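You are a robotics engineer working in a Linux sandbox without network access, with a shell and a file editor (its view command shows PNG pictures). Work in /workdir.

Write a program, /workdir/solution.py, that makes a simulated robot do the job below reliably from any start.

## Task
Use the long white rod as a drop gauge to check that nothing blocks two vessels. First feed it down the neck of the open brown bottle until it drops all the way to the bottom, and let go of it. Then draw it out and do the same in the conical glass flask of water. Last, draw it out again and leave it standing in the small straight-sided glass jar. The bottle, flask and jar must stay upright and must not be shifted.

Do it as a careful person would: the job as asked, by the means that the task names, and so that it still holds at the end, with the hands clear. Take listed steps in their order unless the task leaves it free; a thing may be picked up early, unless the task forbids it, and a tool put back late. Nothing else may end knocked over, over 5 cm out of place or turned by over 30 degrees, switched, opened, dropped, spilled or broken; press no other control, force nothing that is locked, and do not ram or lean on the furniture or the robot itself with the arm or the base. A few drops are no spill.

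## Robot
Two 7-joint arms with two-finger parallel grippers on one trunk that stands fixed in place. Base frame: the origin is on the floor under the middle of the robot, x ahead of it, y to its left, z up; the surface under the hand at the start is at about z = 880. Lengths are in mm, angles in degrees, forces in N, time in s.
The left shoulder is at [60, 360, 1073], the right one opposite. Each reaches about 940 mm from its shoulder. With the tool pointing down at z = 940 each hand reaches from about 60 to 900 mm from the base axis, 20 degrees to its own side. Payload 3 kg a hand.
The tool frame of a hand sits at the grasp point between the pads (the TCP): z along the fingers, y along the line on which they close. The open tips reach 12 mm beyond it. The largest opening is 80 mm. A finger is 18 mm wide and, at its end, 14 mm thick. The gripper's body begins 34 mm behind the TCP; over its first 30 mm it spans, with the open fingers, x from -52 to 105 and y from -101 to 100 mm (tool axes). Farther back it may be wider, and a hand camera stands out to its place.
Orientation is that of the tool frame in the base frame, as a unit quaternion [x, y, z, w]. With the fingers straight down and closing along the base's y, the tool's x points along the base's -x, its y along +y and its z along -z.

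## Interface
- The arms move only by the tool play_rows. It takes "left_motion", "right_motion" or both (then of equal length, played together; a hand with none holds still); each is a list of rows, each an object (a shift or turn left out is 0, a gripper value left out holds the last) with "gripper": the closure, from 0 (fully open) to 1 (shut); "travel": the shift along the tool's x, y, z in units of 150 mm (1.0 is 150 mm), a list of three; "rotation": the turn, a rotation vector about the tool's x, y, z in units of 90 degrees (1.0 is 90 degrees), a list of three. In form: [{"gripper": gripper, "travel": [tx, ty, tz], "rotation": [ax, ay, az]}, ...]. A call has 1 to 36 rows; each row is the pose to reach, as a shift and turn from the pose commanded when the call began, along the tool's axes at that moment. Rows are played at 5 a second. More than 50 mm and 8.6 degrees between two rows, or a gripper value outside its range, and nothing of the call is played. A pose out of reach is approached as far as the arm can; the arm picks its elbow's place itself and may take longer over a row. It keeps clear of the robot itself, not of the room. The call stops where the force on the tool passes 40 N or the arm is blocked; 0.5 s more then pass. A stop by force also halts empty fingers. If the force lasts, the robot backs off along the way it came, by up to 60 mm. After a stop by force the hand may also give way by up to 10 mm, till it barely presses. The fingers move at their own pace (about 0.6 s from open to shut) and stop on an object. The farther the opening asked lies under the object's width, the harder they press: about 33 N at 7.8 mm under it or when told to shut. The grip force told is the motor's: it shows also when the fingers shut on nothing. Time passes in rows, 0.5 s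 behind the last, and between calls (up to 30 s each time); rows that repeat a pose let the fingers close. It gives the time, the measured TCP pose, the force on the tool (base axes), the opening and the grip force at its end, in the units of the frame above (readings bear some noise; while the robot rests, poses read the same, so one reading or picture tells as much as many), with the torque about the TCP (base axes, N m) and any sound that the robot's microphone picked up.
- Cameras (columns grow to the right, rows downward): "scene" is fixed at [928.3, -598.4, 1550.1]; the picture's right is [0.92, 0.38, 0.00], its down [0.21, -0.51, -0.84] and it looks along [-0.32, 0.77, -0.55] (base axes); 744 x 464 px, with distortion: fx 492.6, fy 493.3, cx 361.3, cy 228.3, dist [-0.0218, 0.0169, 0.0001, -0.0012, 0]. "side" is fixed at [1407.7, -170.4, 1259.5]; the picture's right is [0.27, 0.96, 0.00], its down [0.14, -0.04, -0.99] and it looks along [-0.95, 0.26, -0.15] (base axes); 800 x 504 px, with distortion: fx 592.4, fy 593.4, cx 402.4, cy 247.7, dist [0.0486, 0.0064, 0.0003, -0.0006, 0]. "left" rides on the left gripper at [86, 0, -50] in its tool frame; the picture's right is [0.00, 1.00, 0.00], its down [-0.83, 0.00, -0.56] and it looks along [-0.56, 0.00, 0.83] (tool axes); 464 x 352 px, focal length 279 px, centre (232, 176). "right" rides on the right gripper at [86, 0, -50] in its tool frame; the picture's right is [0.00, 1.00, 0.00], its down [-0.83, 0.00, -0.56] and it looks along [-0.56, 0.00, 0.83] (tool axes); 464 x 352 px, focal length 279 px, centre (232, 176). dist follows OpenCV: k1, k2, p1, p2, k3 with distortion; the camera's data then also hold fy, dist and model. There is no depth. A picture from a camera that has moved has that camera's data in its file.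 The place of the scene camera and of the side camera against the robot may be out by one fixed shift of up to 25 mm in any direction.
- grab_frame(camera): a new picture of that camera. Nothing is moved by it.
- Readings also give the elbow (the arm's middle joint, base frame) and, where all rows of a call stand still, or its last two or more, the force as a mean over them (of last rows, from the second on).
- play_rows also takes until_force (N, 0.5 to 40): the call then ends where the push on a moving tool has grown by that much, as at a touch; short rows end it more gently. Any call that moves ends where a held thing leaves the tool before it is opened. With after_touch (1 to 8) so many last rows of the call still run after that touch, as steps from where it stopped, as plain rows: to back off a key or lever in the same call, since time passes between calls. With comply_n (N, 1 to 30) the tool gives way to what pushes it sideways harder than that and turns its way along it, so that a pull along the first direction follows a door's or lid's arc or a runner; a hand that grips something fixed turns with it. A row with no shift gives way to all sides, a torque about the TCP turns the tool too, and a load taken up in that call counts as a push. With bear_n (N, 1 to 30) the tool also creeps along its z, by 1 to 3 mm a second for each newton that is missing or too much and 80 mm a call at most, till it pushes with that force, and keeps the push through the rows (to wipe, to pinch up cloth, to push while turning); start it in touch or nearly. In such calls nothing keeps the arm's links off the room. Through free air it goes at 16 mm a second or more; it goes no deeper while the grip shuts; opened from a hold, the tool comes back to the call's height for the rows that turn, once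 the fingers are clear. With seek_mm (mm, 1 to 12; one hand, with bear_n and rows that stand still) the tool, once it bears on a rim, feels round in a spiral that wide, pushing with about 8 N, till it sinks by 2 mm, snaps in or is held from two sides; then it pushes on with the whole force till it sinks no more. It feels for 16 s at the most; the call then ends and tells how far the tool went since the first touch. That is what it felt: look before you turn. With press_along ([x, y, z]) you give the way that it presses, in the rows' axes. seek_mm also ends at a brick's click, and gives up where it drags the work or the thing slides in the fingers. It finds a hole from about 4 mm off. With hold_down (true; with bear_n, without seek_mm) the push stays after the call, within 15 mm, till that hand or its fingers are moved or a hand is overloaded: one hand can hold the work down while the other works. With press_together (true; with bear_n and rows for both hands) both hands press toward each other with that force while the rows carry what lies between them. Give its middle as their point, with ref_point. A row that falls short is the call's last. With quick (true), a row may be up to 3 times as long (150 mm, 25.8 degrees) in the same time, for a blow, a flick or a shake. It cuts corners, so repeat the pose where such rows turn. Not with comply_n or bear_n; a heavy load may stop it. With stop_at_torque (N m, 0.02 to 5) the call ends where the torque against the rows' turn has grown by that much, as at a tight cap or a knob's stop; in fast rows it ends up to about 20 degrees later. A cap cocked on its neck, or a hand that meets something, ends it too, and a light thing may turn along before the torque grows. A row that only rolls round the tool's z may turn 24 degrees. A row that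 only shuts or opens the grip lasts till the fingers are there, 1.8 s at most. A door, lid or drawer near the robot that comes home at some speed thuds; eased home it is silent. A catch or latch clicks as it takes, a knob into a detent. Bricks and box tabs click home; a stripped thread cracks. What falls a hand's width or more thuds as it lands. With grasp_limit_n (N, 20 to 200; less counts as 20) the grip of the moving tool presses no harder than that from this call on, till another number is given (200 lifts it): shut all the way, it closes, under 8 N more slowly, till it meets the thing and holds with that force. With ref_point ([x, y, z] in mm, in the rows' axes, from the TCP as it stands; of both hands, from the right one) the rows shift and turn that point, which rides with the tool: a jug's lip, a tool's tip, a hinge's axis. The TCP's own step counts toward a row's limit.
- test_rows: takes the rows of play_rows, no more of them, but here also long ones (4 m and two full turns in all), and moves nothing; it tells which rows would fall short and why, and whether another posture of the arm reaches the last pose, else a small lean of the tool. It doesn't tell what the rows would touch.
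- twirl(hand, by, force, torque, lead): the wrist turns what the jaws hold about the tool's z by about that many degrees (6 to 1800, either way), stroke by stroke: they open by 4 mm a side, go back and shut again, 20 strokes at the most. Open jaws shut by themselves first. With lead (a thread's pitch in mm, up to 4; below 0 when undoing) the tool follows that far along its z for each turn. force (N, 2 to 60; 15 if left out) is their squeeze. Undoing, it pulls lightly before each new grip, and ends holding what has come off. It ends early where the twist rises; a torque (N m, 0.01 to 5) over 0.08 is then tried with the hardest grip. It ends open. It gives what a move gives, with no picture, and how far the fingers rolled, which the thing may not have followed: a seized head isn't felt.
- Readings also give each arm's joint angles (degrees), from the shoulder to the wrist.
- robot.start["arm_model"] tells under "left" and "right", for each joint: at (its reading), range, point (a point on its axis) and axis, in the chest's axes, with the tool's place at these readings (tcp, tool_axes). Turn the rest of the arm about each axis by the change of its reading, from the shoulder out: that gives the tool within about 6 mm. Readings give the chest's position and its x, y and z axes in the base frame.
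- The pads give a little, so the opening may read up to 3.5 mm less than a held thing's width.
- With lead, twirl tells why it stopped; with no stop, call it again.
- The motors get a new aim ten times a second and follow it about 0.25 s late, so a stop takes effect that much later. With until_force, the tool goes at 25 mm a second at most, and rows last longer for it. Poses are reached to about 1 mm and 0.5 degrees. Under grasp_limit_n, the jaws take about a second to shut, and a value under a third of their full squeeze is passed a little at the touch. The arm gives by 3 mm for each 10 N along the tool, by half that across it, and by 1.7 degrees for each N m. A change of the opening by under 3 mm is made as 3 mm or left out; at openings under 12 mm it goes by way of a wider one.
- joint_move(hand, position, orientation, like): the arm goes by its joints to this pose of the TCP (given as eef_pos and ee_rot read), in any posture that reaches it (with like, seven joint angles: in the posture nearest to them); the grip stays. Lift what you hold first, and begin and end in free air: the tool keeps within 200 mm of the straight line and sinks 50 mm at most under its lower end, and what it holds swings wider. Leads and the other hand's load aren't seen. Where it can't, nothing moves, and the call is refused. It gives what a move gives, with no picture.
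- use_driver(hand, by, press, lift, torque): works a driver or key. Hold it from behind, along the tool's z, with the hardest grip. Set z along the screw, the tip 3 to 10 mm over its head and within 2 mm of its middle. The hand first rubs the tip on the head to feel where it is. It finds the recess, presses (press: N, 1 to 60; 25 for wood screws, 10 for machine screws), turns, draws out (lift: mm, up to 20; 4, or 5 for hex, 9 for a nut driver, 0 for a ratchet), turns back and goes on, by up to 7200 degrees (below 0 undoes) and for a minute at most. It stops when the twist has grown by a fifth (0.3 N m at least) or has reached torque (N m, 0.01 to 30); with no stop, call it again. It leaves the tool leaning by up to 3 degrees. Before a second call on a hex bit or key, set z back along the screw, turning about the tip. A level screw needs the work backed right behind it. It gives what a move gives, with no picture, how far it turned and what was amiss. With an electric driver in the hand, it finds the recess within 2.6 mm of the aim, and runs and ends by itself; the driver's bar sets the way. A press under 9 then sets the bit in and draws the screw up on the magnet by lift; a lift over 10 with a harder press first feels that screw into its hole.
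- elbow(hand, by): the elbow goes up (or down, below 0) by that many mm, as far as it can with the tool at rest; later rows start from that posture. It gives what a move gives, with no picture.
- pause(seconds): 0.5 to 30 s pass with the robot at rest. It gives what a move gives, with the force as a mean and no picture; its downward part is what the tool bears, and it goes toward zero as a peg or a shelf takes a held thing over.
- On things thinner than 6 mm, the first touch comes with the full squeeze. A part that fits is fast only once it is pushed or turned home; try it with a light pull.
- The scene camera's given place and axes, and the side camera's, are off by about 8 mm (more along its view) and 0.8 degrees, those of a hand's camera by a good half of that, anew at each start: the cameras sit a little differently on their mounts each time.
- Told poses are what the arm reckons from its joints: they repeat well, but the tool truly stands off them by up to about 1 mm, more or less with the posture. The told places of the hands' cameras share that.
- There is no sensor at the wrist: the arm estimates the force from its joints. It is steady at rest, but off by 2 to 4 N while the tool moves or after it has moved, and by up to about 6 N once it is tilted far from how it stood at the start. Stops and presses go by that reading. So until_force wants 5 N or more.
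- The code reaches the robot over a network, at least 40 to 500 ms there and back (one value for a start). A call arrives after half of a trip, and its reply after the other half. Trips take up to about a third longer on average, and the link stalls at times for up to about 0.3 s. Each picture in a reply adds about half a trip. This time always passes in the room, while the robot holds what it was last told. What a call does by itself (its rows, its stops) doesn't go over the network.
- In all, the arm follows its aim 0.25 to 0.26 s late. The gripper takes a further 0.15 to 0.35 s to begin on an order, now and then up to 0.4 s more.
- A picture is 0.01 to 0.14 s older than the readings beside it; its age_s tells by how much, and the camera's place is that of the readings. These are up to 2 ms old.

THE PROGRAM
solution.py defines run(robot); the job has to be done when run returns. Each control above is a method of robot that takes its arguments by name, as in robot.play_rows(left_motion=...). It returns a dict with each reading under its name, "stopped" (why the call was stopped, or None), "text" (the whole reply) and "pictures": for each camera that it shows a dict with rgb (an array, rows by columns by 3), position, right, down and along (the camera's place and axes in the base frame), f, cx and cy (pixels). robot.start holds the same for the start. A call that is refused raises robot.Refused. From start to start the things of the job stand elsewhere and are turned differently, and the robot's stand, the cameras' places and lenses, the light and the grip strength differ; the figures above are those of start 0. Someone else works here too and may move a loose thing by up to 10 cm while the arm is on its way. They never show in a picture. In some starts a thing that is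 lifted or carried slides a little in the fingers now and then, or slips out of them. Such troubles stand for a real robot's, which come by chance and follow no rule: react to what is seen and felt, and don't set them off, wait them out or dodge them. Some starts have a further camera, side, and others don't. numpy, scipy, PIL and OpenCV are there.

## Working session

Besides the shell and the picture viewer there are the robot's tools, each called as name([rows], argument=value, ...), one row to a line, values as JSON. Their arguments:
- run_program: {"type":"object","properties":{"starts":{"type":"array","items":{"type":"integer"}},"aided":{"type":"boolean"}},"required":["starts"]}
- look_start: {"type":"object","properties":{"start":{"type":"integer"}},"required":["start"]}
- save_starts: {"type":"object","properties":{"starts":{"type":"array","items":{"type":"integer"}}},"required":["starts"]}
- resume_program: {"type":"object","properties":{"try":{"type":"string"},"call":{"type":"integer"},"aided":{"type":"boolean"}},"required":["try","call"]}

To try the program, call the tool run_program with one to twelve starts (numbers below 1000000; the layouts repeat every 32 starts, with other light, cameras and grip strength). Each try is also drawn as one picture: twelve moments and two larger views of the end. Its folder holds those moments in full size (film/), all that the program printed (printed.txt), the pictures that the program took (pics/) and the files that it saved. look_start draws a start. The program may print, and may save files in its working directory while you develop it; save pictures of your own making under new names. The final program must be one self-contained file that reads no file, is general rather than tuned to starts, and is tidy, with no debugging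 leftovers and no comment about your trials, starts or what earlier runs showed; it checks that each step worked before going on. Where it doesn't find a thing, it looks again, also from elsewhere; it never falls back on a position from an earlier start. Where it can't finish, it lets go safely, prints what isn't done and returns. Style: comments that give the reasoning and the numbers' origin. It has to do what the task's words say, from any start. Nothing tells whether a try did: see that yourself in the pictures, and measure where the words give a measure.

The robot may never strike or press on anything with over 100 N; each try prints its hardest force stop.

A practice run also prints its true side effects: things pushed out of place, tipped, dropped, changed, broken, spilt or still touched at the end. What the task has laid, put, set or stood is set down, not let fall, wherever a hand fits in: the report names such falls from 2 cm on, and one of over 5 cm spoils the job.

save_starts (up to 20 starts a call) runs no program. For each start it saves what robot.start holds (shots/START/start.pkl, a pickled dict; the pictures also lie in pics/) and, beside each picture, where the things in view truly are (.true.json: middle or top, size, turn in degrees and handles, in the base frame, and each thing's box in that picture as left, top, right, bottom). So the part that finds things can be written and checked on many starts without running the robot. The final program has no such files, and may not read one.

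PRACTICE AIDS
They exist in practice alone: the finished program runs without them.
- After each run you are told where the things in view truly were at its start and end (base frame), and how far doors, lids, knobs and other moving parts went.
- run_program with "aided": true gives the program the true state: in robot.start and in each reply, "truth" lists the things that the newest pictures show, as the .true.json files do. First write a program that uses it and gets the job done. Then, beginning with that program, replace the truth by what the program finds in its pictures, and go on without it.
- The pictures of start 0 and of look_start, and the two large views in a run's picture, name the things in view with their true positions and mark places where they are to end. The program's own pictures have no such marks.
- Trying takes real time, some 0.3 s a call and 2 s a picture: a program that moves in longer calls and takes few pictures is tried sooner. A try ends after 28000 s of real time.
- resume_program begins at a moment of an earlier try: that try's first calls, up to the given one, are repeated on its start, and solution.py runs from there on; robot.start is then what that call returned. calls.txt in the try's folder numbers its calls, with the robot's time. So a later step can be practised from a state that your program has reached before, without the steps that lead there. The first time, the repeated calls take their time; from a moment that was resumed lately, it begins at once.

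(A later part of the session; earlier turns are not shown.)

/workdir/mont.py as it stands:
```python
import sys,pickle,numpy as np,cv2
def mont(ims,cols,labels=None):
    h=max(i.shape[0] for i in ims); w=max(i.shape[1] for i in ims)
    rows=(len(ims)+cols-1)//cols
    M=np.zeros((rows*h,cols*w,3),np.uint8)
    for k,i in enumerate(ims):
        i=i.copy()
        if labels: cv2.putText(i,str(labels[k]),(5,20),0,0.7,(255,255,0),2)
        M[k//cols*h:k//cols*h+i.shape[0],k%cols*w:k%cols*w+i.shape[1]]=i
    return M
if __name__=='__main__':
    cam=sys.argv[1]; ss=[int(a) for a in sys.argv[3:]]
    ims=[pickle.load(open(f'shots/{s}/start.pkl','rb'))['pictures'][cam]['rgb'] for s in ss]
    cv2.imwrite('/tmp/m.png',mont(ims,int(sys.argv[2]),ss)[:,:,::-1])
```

View /tmp/v1.png

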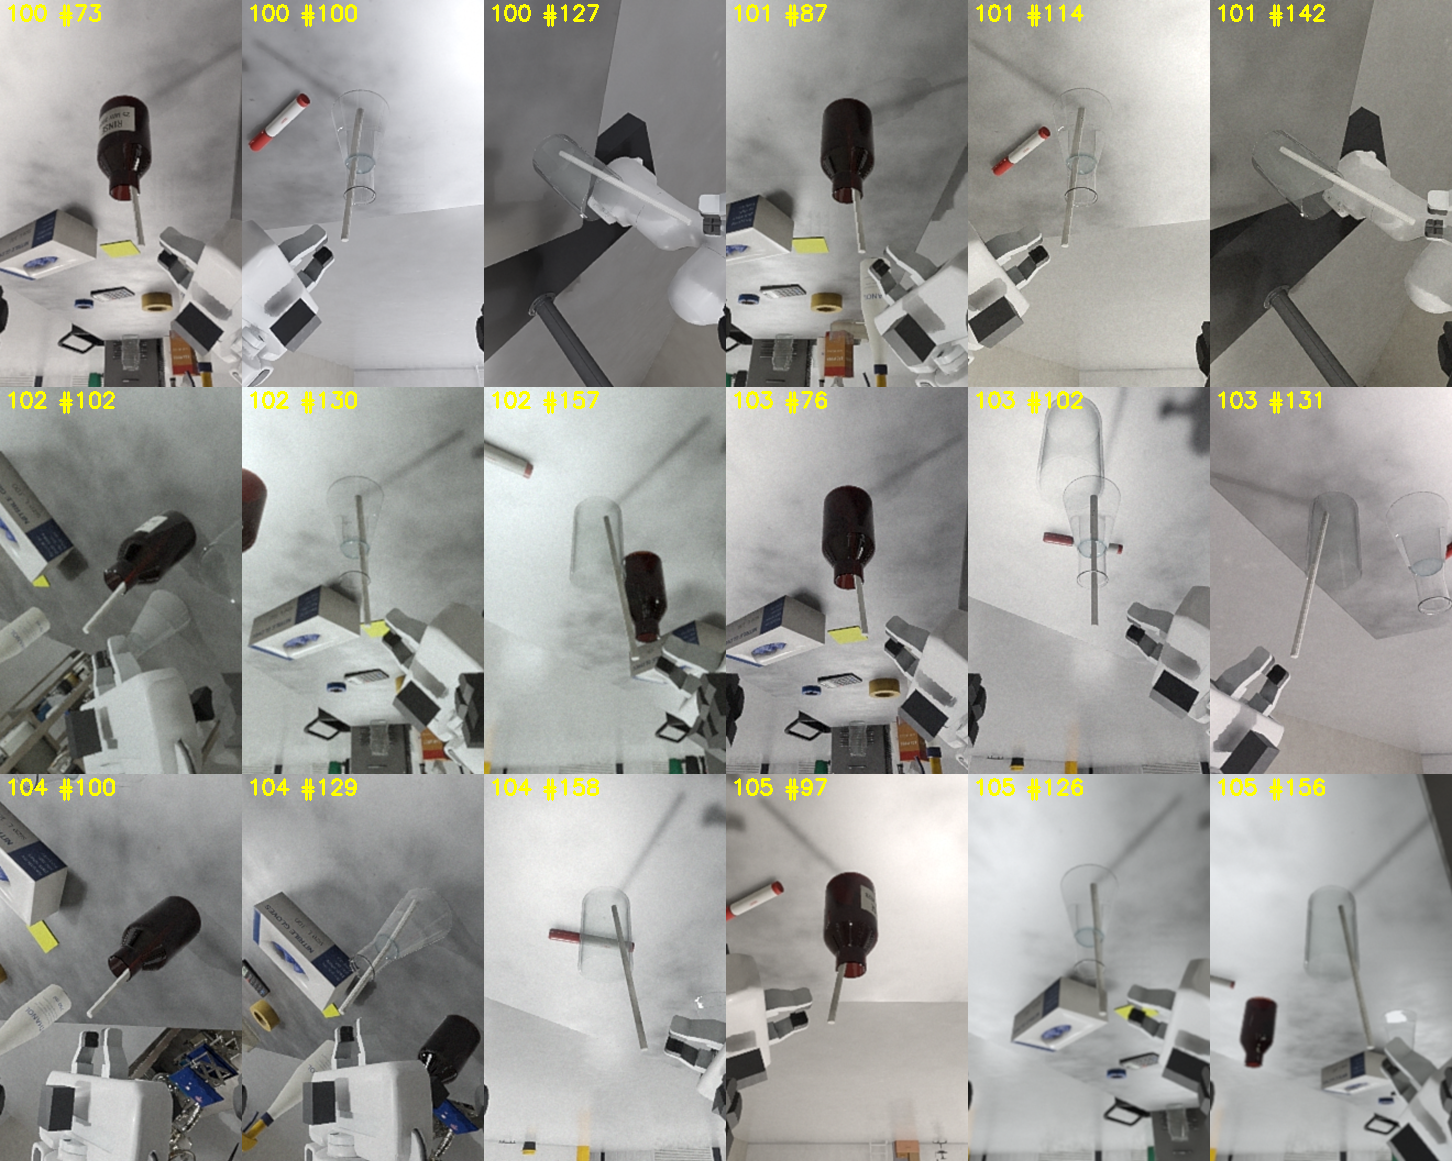

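View /tmp/v2.png

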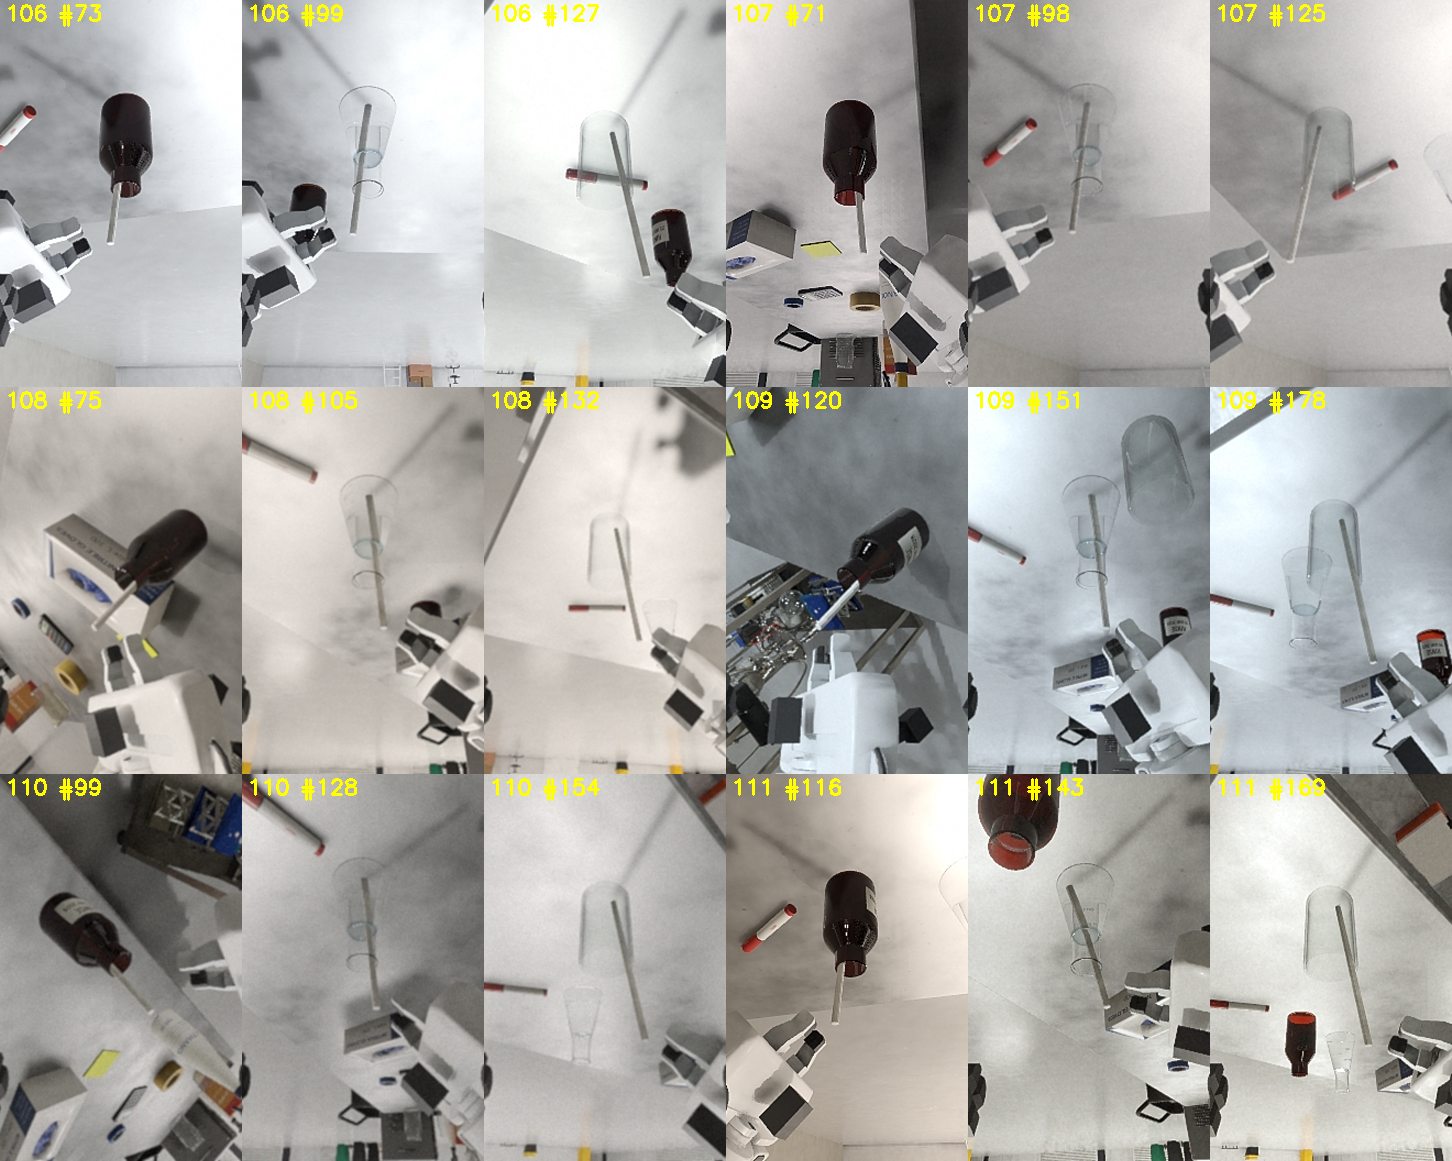

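View /tmp/v3.png

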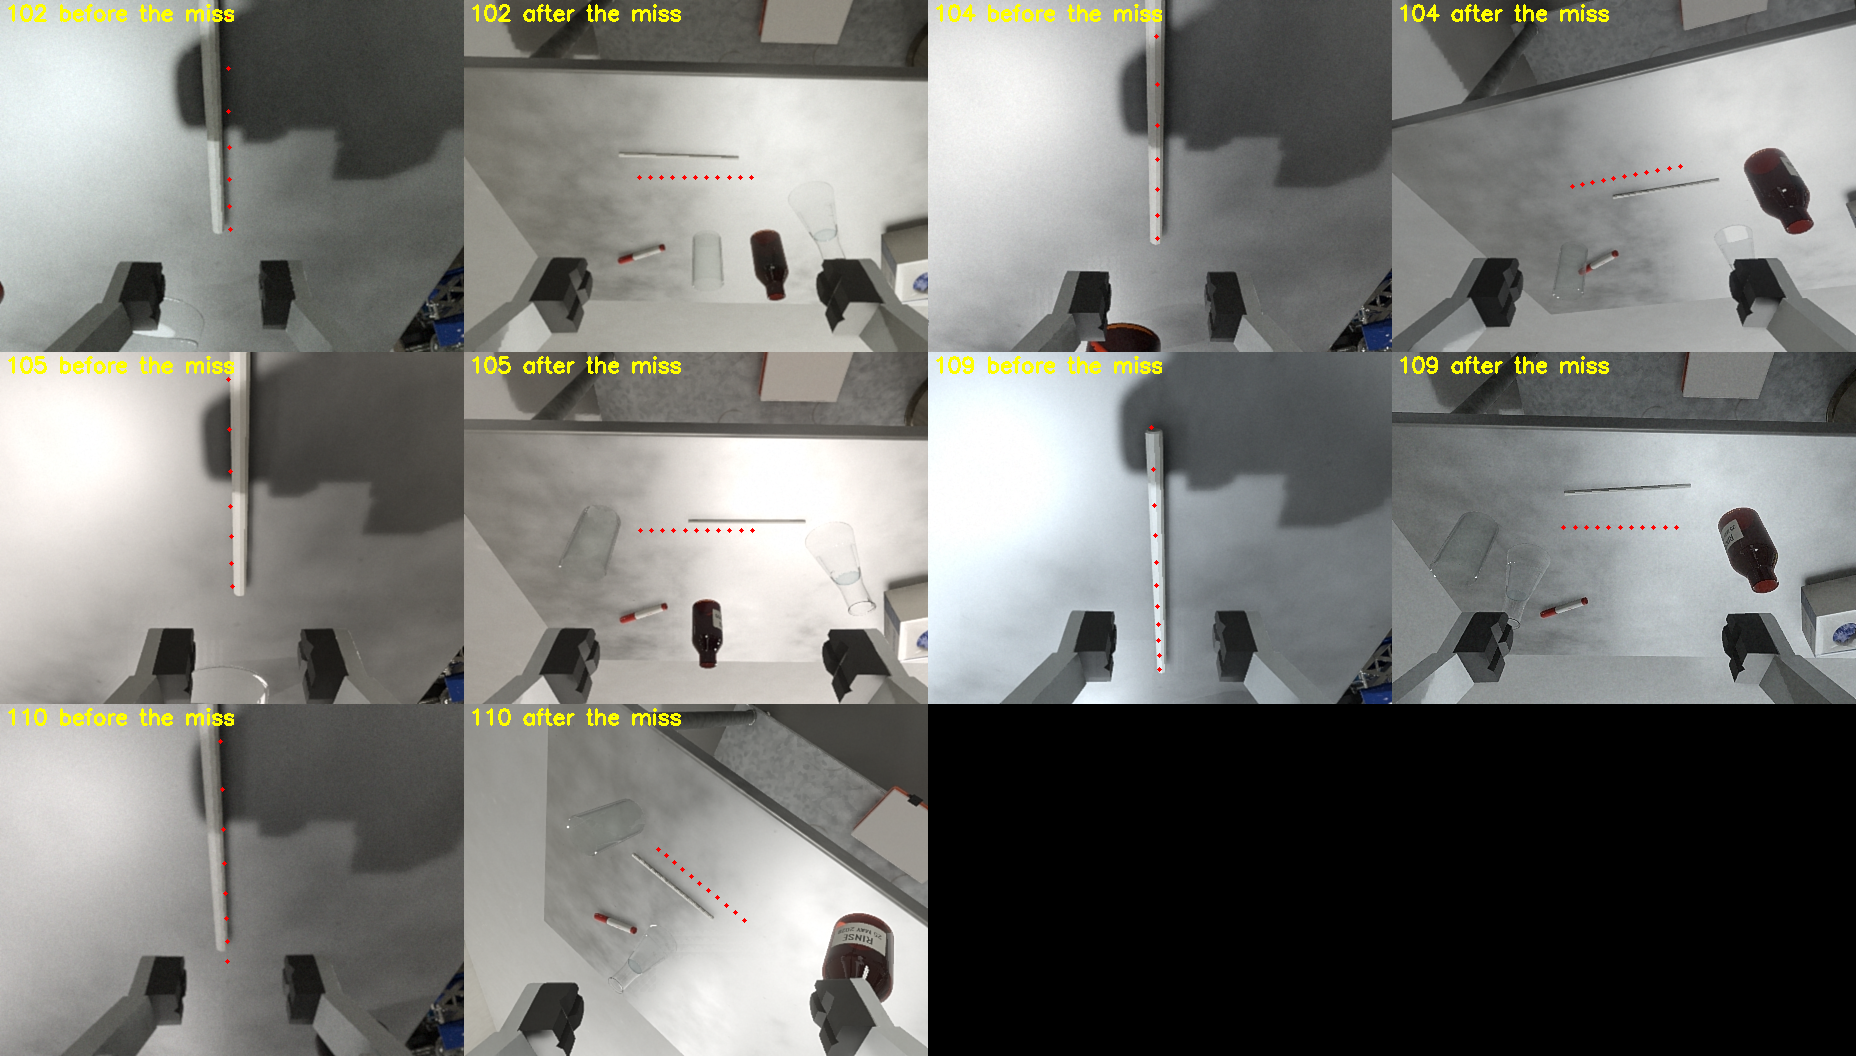

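run_program(starts=[112,113,114,115,116,117,118,119,120,121,122,123], aided=false)

```text
start 112: the program ran to its end; ended at 256 s after 137 calls; force stops 0; side effects: none; picture: runs/021_start112/film.png
truly, at the start (base frame, mm): white stirring rod middle [620.0, 103.0, 884.0], turned -30.0 degrees; lab bottle middle [794.0, 344.0, 948.0], turned -80.0 degrees; conical flask middle [849.0, 199.0, 952.0], turned -161.0 degrees; rod jar middle [573.0, -201.0, 935.0], turned 128.0 degrees
truly, at the end (base frame, mm): white stirring rod middle [572.0, -176.0, 987.0], turned -114.0 degrees; lab bottle middle [794.0, 344.0, 948.0], turned -80.0 degrees; conical flask middle [849.0, 199.0, 952.0], turned -161.0 degrees; rod jar middle [573.0, -201.0, 935.0], turned 128.0 degrees
truly, parts that move: yellow spray bottle trigger turns from 0 (shut) to 20 (open) degrees: -0 at the start, -0 to -0 on the way, -0 at the end
The rod went down to the bottom of the bottle and stands there.
The rod went down to the bottom of the flask and stands there.
The rod went down to the bottom of the jar and stands there.

start 113: the program ran to its end; ended at 361 s after 174 calls; force stops 0; side effects: none; picture: runs/021_start113/film.png
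truly, at the start (base frame, mm): white stirring rod middle [670.0, 3.0, 884.0], turned -30.0 degrees; lab bottle middle [869.0, 53.0, 948.0], turned 38.0 degrees; conical flask middle [905.0, -106.0, 952.0], turned -147.0 degrees; rod jar middle [656.0, -230.0, 935.0], turned 46.0 degrees
truly, at the end (base frame, mm): white stirring rod middle [638.0, -248.0, 987.0], turned 0.0 degrees; lab bottle middle [869.0, 53.0, 948.0], turned 38.0 degrees; conical flask middle [905.0, -106.0, 952.0], turned -147.0 degrees; rod jar middle [656.0, -230.0, 935.0], turned 46.0 degrees
Setback: the rod slipped out of the fingers.
The rod went down to the bottom of the bottle and stands there.
Setback: the rod slipped out of the fingers.
The rod went down to the bottom of the flask and stands there.
The rod went down to the bottom of the jar and stands there.

start 114: the program ran to its end; ended at 414 s after 190 calls; force stops 0; side effects: none; picture: runs/021_start114/film.png
truly, at the start (base frame, mm): white stirring rod middle [365.0, 512.0, 884.0], turned 15.0 degrees; lab bottle middle [614.0, 865.0, 948.0], turned 34.0 degrees; conical flask middle [687.0, 623.0, 952.0], turned 2.0 degrees; rod jar middle [308.0, 313.0, 935.0], turned -49.0 degrees
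truly, at the end (base frame, mm): white stirring rod middle [311.0, 337.0, 988.0], turned 168.0 degrees; lab bottle middle [614.0, 865.0, 948.0], turned 34.0 degrees; conical flask middle [687.0, 623.0, 952.0], turned 2.0 degrees; rod jar middle [308.0, 313.0, 935.0], turned -49.0 degrees
The rod went down to the bottom of the bottle and stands there.
The rod went down to the bottom of the flask and stands there.
The rod went down to the bottom of the jar and stands there.

start 115: the program ran to its end; ended at 285 s after 132 calls; force stops 0; side effects: none; picture: runs/021_start115/film.png
truly, at the start (base frame, mm): white stirring rod middle [620.0, 53.0, 884.0], turned -30.0 degrees; lab bottle middle [654.0, 299.0, 948.0], turned 119.0 degrees; conical flask middle [913.0, 15.0, 952.0], turned -93.0 degrees; rod jar middle [532.0, -270.0, 935.0], turned -69.0 degrees
truly, at the end (base frame, mm): white stirring rod middle [530.0, -246.0, 988.0], turned -45.0 degrees; lab bottle middle [654.0, 299.0, 948.0], turned 119.0 degrees; conical flask middle [913.0, 15.0, 952.0], turned -93.0 degrees; rod jar middle [532.0, -270.0, 935.0], turned -69.0 degrees
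The rod went down to the bottom of the bottle and stands there.
The rod went down to the bottom of the flask and stands there.
The rod went down to the bottom of the jar and stands there.

start 116: the program ran to its end; ended at 357 s after 175 calls; force stops 0; side effects: none; picture: runs/021_start116/film.png
truly, at the start (base frame, mm): white stirring rod middle [620.0, 53.0, 884.0], turned -30.0 degrees; lab bottle middle [787.0, 306.0, 948.0], turned 13.0 degrees; conical flask middle [817.0, 50.0, 952.0], turned 95.0 degrees; rod jar middle [660.0, -321.0, 935.0], turned 66.0 degrees; marker pen middle [784.0, -203.0, 889.0], turned -90.0 degrees
truly, at the end (base frame, mm): white stirring rod middle [645.0, -340.0, 987.0], turned -12.0 degrees; lab bottle middle [787.0, 306.0, 948.0], turned 13.0 degrees; conical flask middle [817.0, 50.0, 952.0], turned 95.0 degrees; rod jar middle [660.0, -321.0, 935.0], turned 66.0 degrees
truly, parts that move: yellow spray bottle trigger turns from 0 (shut) to 20 (open) degrees: -0 at the start, -0 to -0 on the way, -0 at the end
The rod went down to the bottom of the bottle and stands there.
Setback: the rod slipped out of the fingers.
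Setback: the rod slipped out of the fingers.
The rod went down to the bottom of the flask and stands there.
The rod went down to the bottom of the jar and stands there.

start 117: the program ran to its end; ended at 333 s after 138 calls; force stops 0; side effects: none; picture: runs/021_start117/film.png
truly, at the start (base frame, mm): white stirring rod middle [570.0, 53.0, 884.0], turned -30.0 degrees; lab bottle middle [823.0, 114.0, 948.0], turned 78.0 degrees; conical flask middle [651.0, 249.0, 952.0], turned -134.0 degrees; rod jar middle [514.0, -257.0, 935.0], turned 108.0 degrees; marker pen middle [734.0, -203.0, 889.0], turned -90.0 degrees
truly, at the end (base frame, mm): white stirring rod middle [506.0, -233.0, 988.0], turned -31.0 degrees; lab bottle middle [823.0, 114.0, 948.0], turned 78.0 degrees; conical flask middle [651.0, 249.0, 952.0], turned -134.0 degrees; rod jar middle [514.0, -257.0, 935.0], turned 108.0 degrees
The rod went down to the bottom of the bottle and stands there.
The rod went down to the bottom of the flask and stands there.
The rod went down to the bottom of the jar and stands there.

start 118: the program ran to its end; ended at 253 s after 130 calls; force stops 0; side effects: none; picture: runs/021_start118/film.png
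truly, at the start (base frame, mm): white stirring rod middle [620.0, 53.0, 884.0], turned -30.0 degrees; lab bottle middle [877.0, 131.0, 948.0], turned 19.0 degrees; conical flask middle [776.0, 8.0, 952.0], turned 95.0 degrees; rod jar middle [703.0, -208.0, 935.0], turned -28.0 degrees; marker pen middle [784.0, -203.0, 889.0], turned -90.0 degrees
truly, at the end (base frame, mm): white stirring rod middle [685.0, -226.0, 987.0], turned -66.0 degrees; lab bottle middle [877.0, 131.0, 948.0], turned 19.0 degrees; conical flask middle [776.0, 8.0, 952.0], turned 95.0 degrees; rod jar middle [703.0, -208.0, 935.0], turned -28.0 degrees
The rod went down to the bottom of the bottle and stands there.
The rod went down to the bottom of the flask and stands there.
The rod went down to the bottom of the jar and stands there.

start 119: the program ran to its end; ended at 283 s after 137 calls; force stops 0; side effects: none; picture: runs/021_start119/film.png
truly, at the start (base frame, mm): white stirring rod middle [570.0, 53.0, 884.0], turned -30.0 degrees; lab bottle middle [714.0, 305.0, 948.0], turned -33.0 degrees; conical flask middle [638.0, -137.0, 952.0], turned -154.0 degrees; rod jar middle [502.0, -218.0, 935.0], turned -95.0 degrees; marker pen middle [734.0, -203.0, 889.0], turned -90.0 degrees
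truly, at the end (base frame, mm): white stirring rod middle [494.0, -195.0, 988.0], turned -31.0 degrees; lab bottle middle [714.0, 305.0, 948.0], turned -33.0 degrees; conical flask middle [638.0, -137.0, 952.0], turned -154.0 degrees; rod jar middle [502.0, -218.0, 935.0], turned -95.0 degrees
The rod went down to the bottom of the bottle and stands there.
The rod went down to the bottom of the flask and stands there.
The rod went down to the bottom of the jar and stands there.

start 120: the program ran to its end; ended at 313 s after 153 calls; force stops 0; side effects: none; picture: runs/021_start120/film.png
truly, at the start (base frame, mm): white stirring rod middle [570.0, 3.0, 884.0], turned -30.0 degrees; lab bottle middle [766.0, 9.0, 948.0], turned 68.0 degrees; conical flask middle [768.0, -113.0, 952.0], turned 1.0 degrees; rod jar middle [435.0, -126.0, 935.0], turned 154.0 degrees; marker pen middle [734.0, -253.0, 889.0], turned -90.0 degrees
truly, at the end (base frame, mm): white stirring rod middle [431.0, -151.0, 987.0], turned -32.0 degrees; lab bottle middle [766.0, 9.0, 948.0], turned 68.0 degrees; conical flask middle [768.0, -113.0, 952.0], turned 1.0 degrees; rod jar middle [435.0, -126.0, 935.0], turned 154.0 degrees
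Setback: the fingers did not close on the rod.
The rod went down to the bottom of the bottle and stands there.
The rod went down to the bottom of the flask and stands there.
The rod went down to the bottom of the jar and stands there.

start 121: the program ran to its end; ended at 309 s after 144 calls; force stops 0; side effects: none; picture: runs/021_start121/film.png
truly, at the start (base frame, mm): white stirring rod middle [670.0, 3.0, 884.0], turned -30.0 degrees; lab bottle middle [924.0, 99.0, 948.0], turned 41.0 degrees; conical flask middle [918.0, -53.0, 952.0], turned 8.0 degrees; rod jar middle [804.0, 11.0, 935.0], turned -122.0 degrees
truly, at the end (base frame, mm): white stirring rod middle [791.0, -11.0, 987.0], turned 20.0 degrees; lab bottle middle [924.0, 99.0, 948.0], turned 41.0 degrees; conical flask middle [918.0, -53.0, 952.0], turned 8.0 degrees; rod jar middle [804.0, 11.0, 935.0], turned -122.0 degrees
The rod went down to the bottom of the bottle and stands there.
The rod went down to the bottom of the flask and stands there.
The rod went down to the bottom of the jar and stands there.

start 122: the program ran to its end; ended at 318 s after 139 calls; force stops 0; side effects: none; picture: runs/021_start122/film.png
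truly, at the start (base frame, mm): white stirring rod middle [520.0, 53.0, 884.0], turned -30.0 degrees; lab bottle middle [772.0, 291.0, 948.0], turned 139.0 degrees; conical flask middle [813.0, -76.0, 952.0], turned 15.0 degrees; rod jar middle [533.0, -293.0, 935.0], turned 49.0 degrees; marker pen middle [684.0, -203.0, 889.0], turned -90.0 degrees
truly, at the end (base frame, mm): white stirring rod middle [518.0, -313.0, 987.0], turned 14.0 degrees; lab bottle middle [772.0, 291.0, 948.0], turned 139.0 degrees; conical flask middle [813.0, -76.0, 952.0], turned 15.0 degrees; rod jar middle [533.0, -293.0, 935.0], turned 49.0 degrees
truly, parts that move: yellow spray bottle trigger turns from 0 (shut) to 20 (open) degrees: -0 at the start, -0 to -0 on the way, -0 at the end
The rod went down to the bottom of the bottle and stands there.
The rod went down to the bottom of the flask and stands there.
The rod went down to the bottom of the jar and stands there.

start 123: the program ran to its end; ended at 382 s after 176 calls; force stops 0; side effects: none; picture: runs/021_start123/film.png
truly, at the start (base frame, mm): white stirring rod middle [620.0, 53.0, 884.0], turned -30.0 degrees; lab bottle middle [866.0, 302.0, 948.0], turned 86.0 degrees; conical flask middle [857.0, 91.0, 952.0], turned 10.0 degrees; rod jar middle [662.0, -252.0, 935.0], turned 150.0 degrees; marker pen middle [784.0, -203.0, 889.0], turned -90.0 degrees
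truly, at the end (base frame, mm): white stirring rod middle [656.0, -228.0, 988.0], turned -112.0 degrees; lab bottle middle [866.0, 302.0, 948.0], turned 86.0 degrees; conical flask middle [857.0, 91.0, 952.0], turned 10.0 degrees; rod jar middle [662.0, -252.0, 935.0], turned 150.0 degrees
truly, parts that move: yellow spray bottle trigger turns from 0 (shut) to 20 (open) degrees: -0 at the start, -0 to -0 on the way, -0 at the end
Setback: the fingers did not close on the rod.
Setback: the rod slipped out of the fingers.
The rod went down to the bottom of the bottle and stands there.
The rod went down to the bottom of the flask and stands there.
The rod went down to the bottom of the jar and stands there.
```

```bash
cd /workdir/dev; python3 verify.py /tmp/v1.png ../runs/021_start11[2-7]; python3 verify.py /tmp/v2.png ../runs/021_start11[89] ../runs/021_start12[0-3]
```

```text
021_start112 [72, 105, 132]
021_start113 [96, 142, 170]
021_start114 [123, 156, 186]
021_start115 [73, 102, 128]
021_start116 [72, 143, 171]
021_start117 [78, 104, 131]
021_start118 [71, 97, 125]
021_start119 [75, 104, 131]
021_start120 [94, 122, 148]
021_start121 [71, 114, 141]
021_start122 [77, 106, 135]
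021_start123 [117, 146, 172]
```

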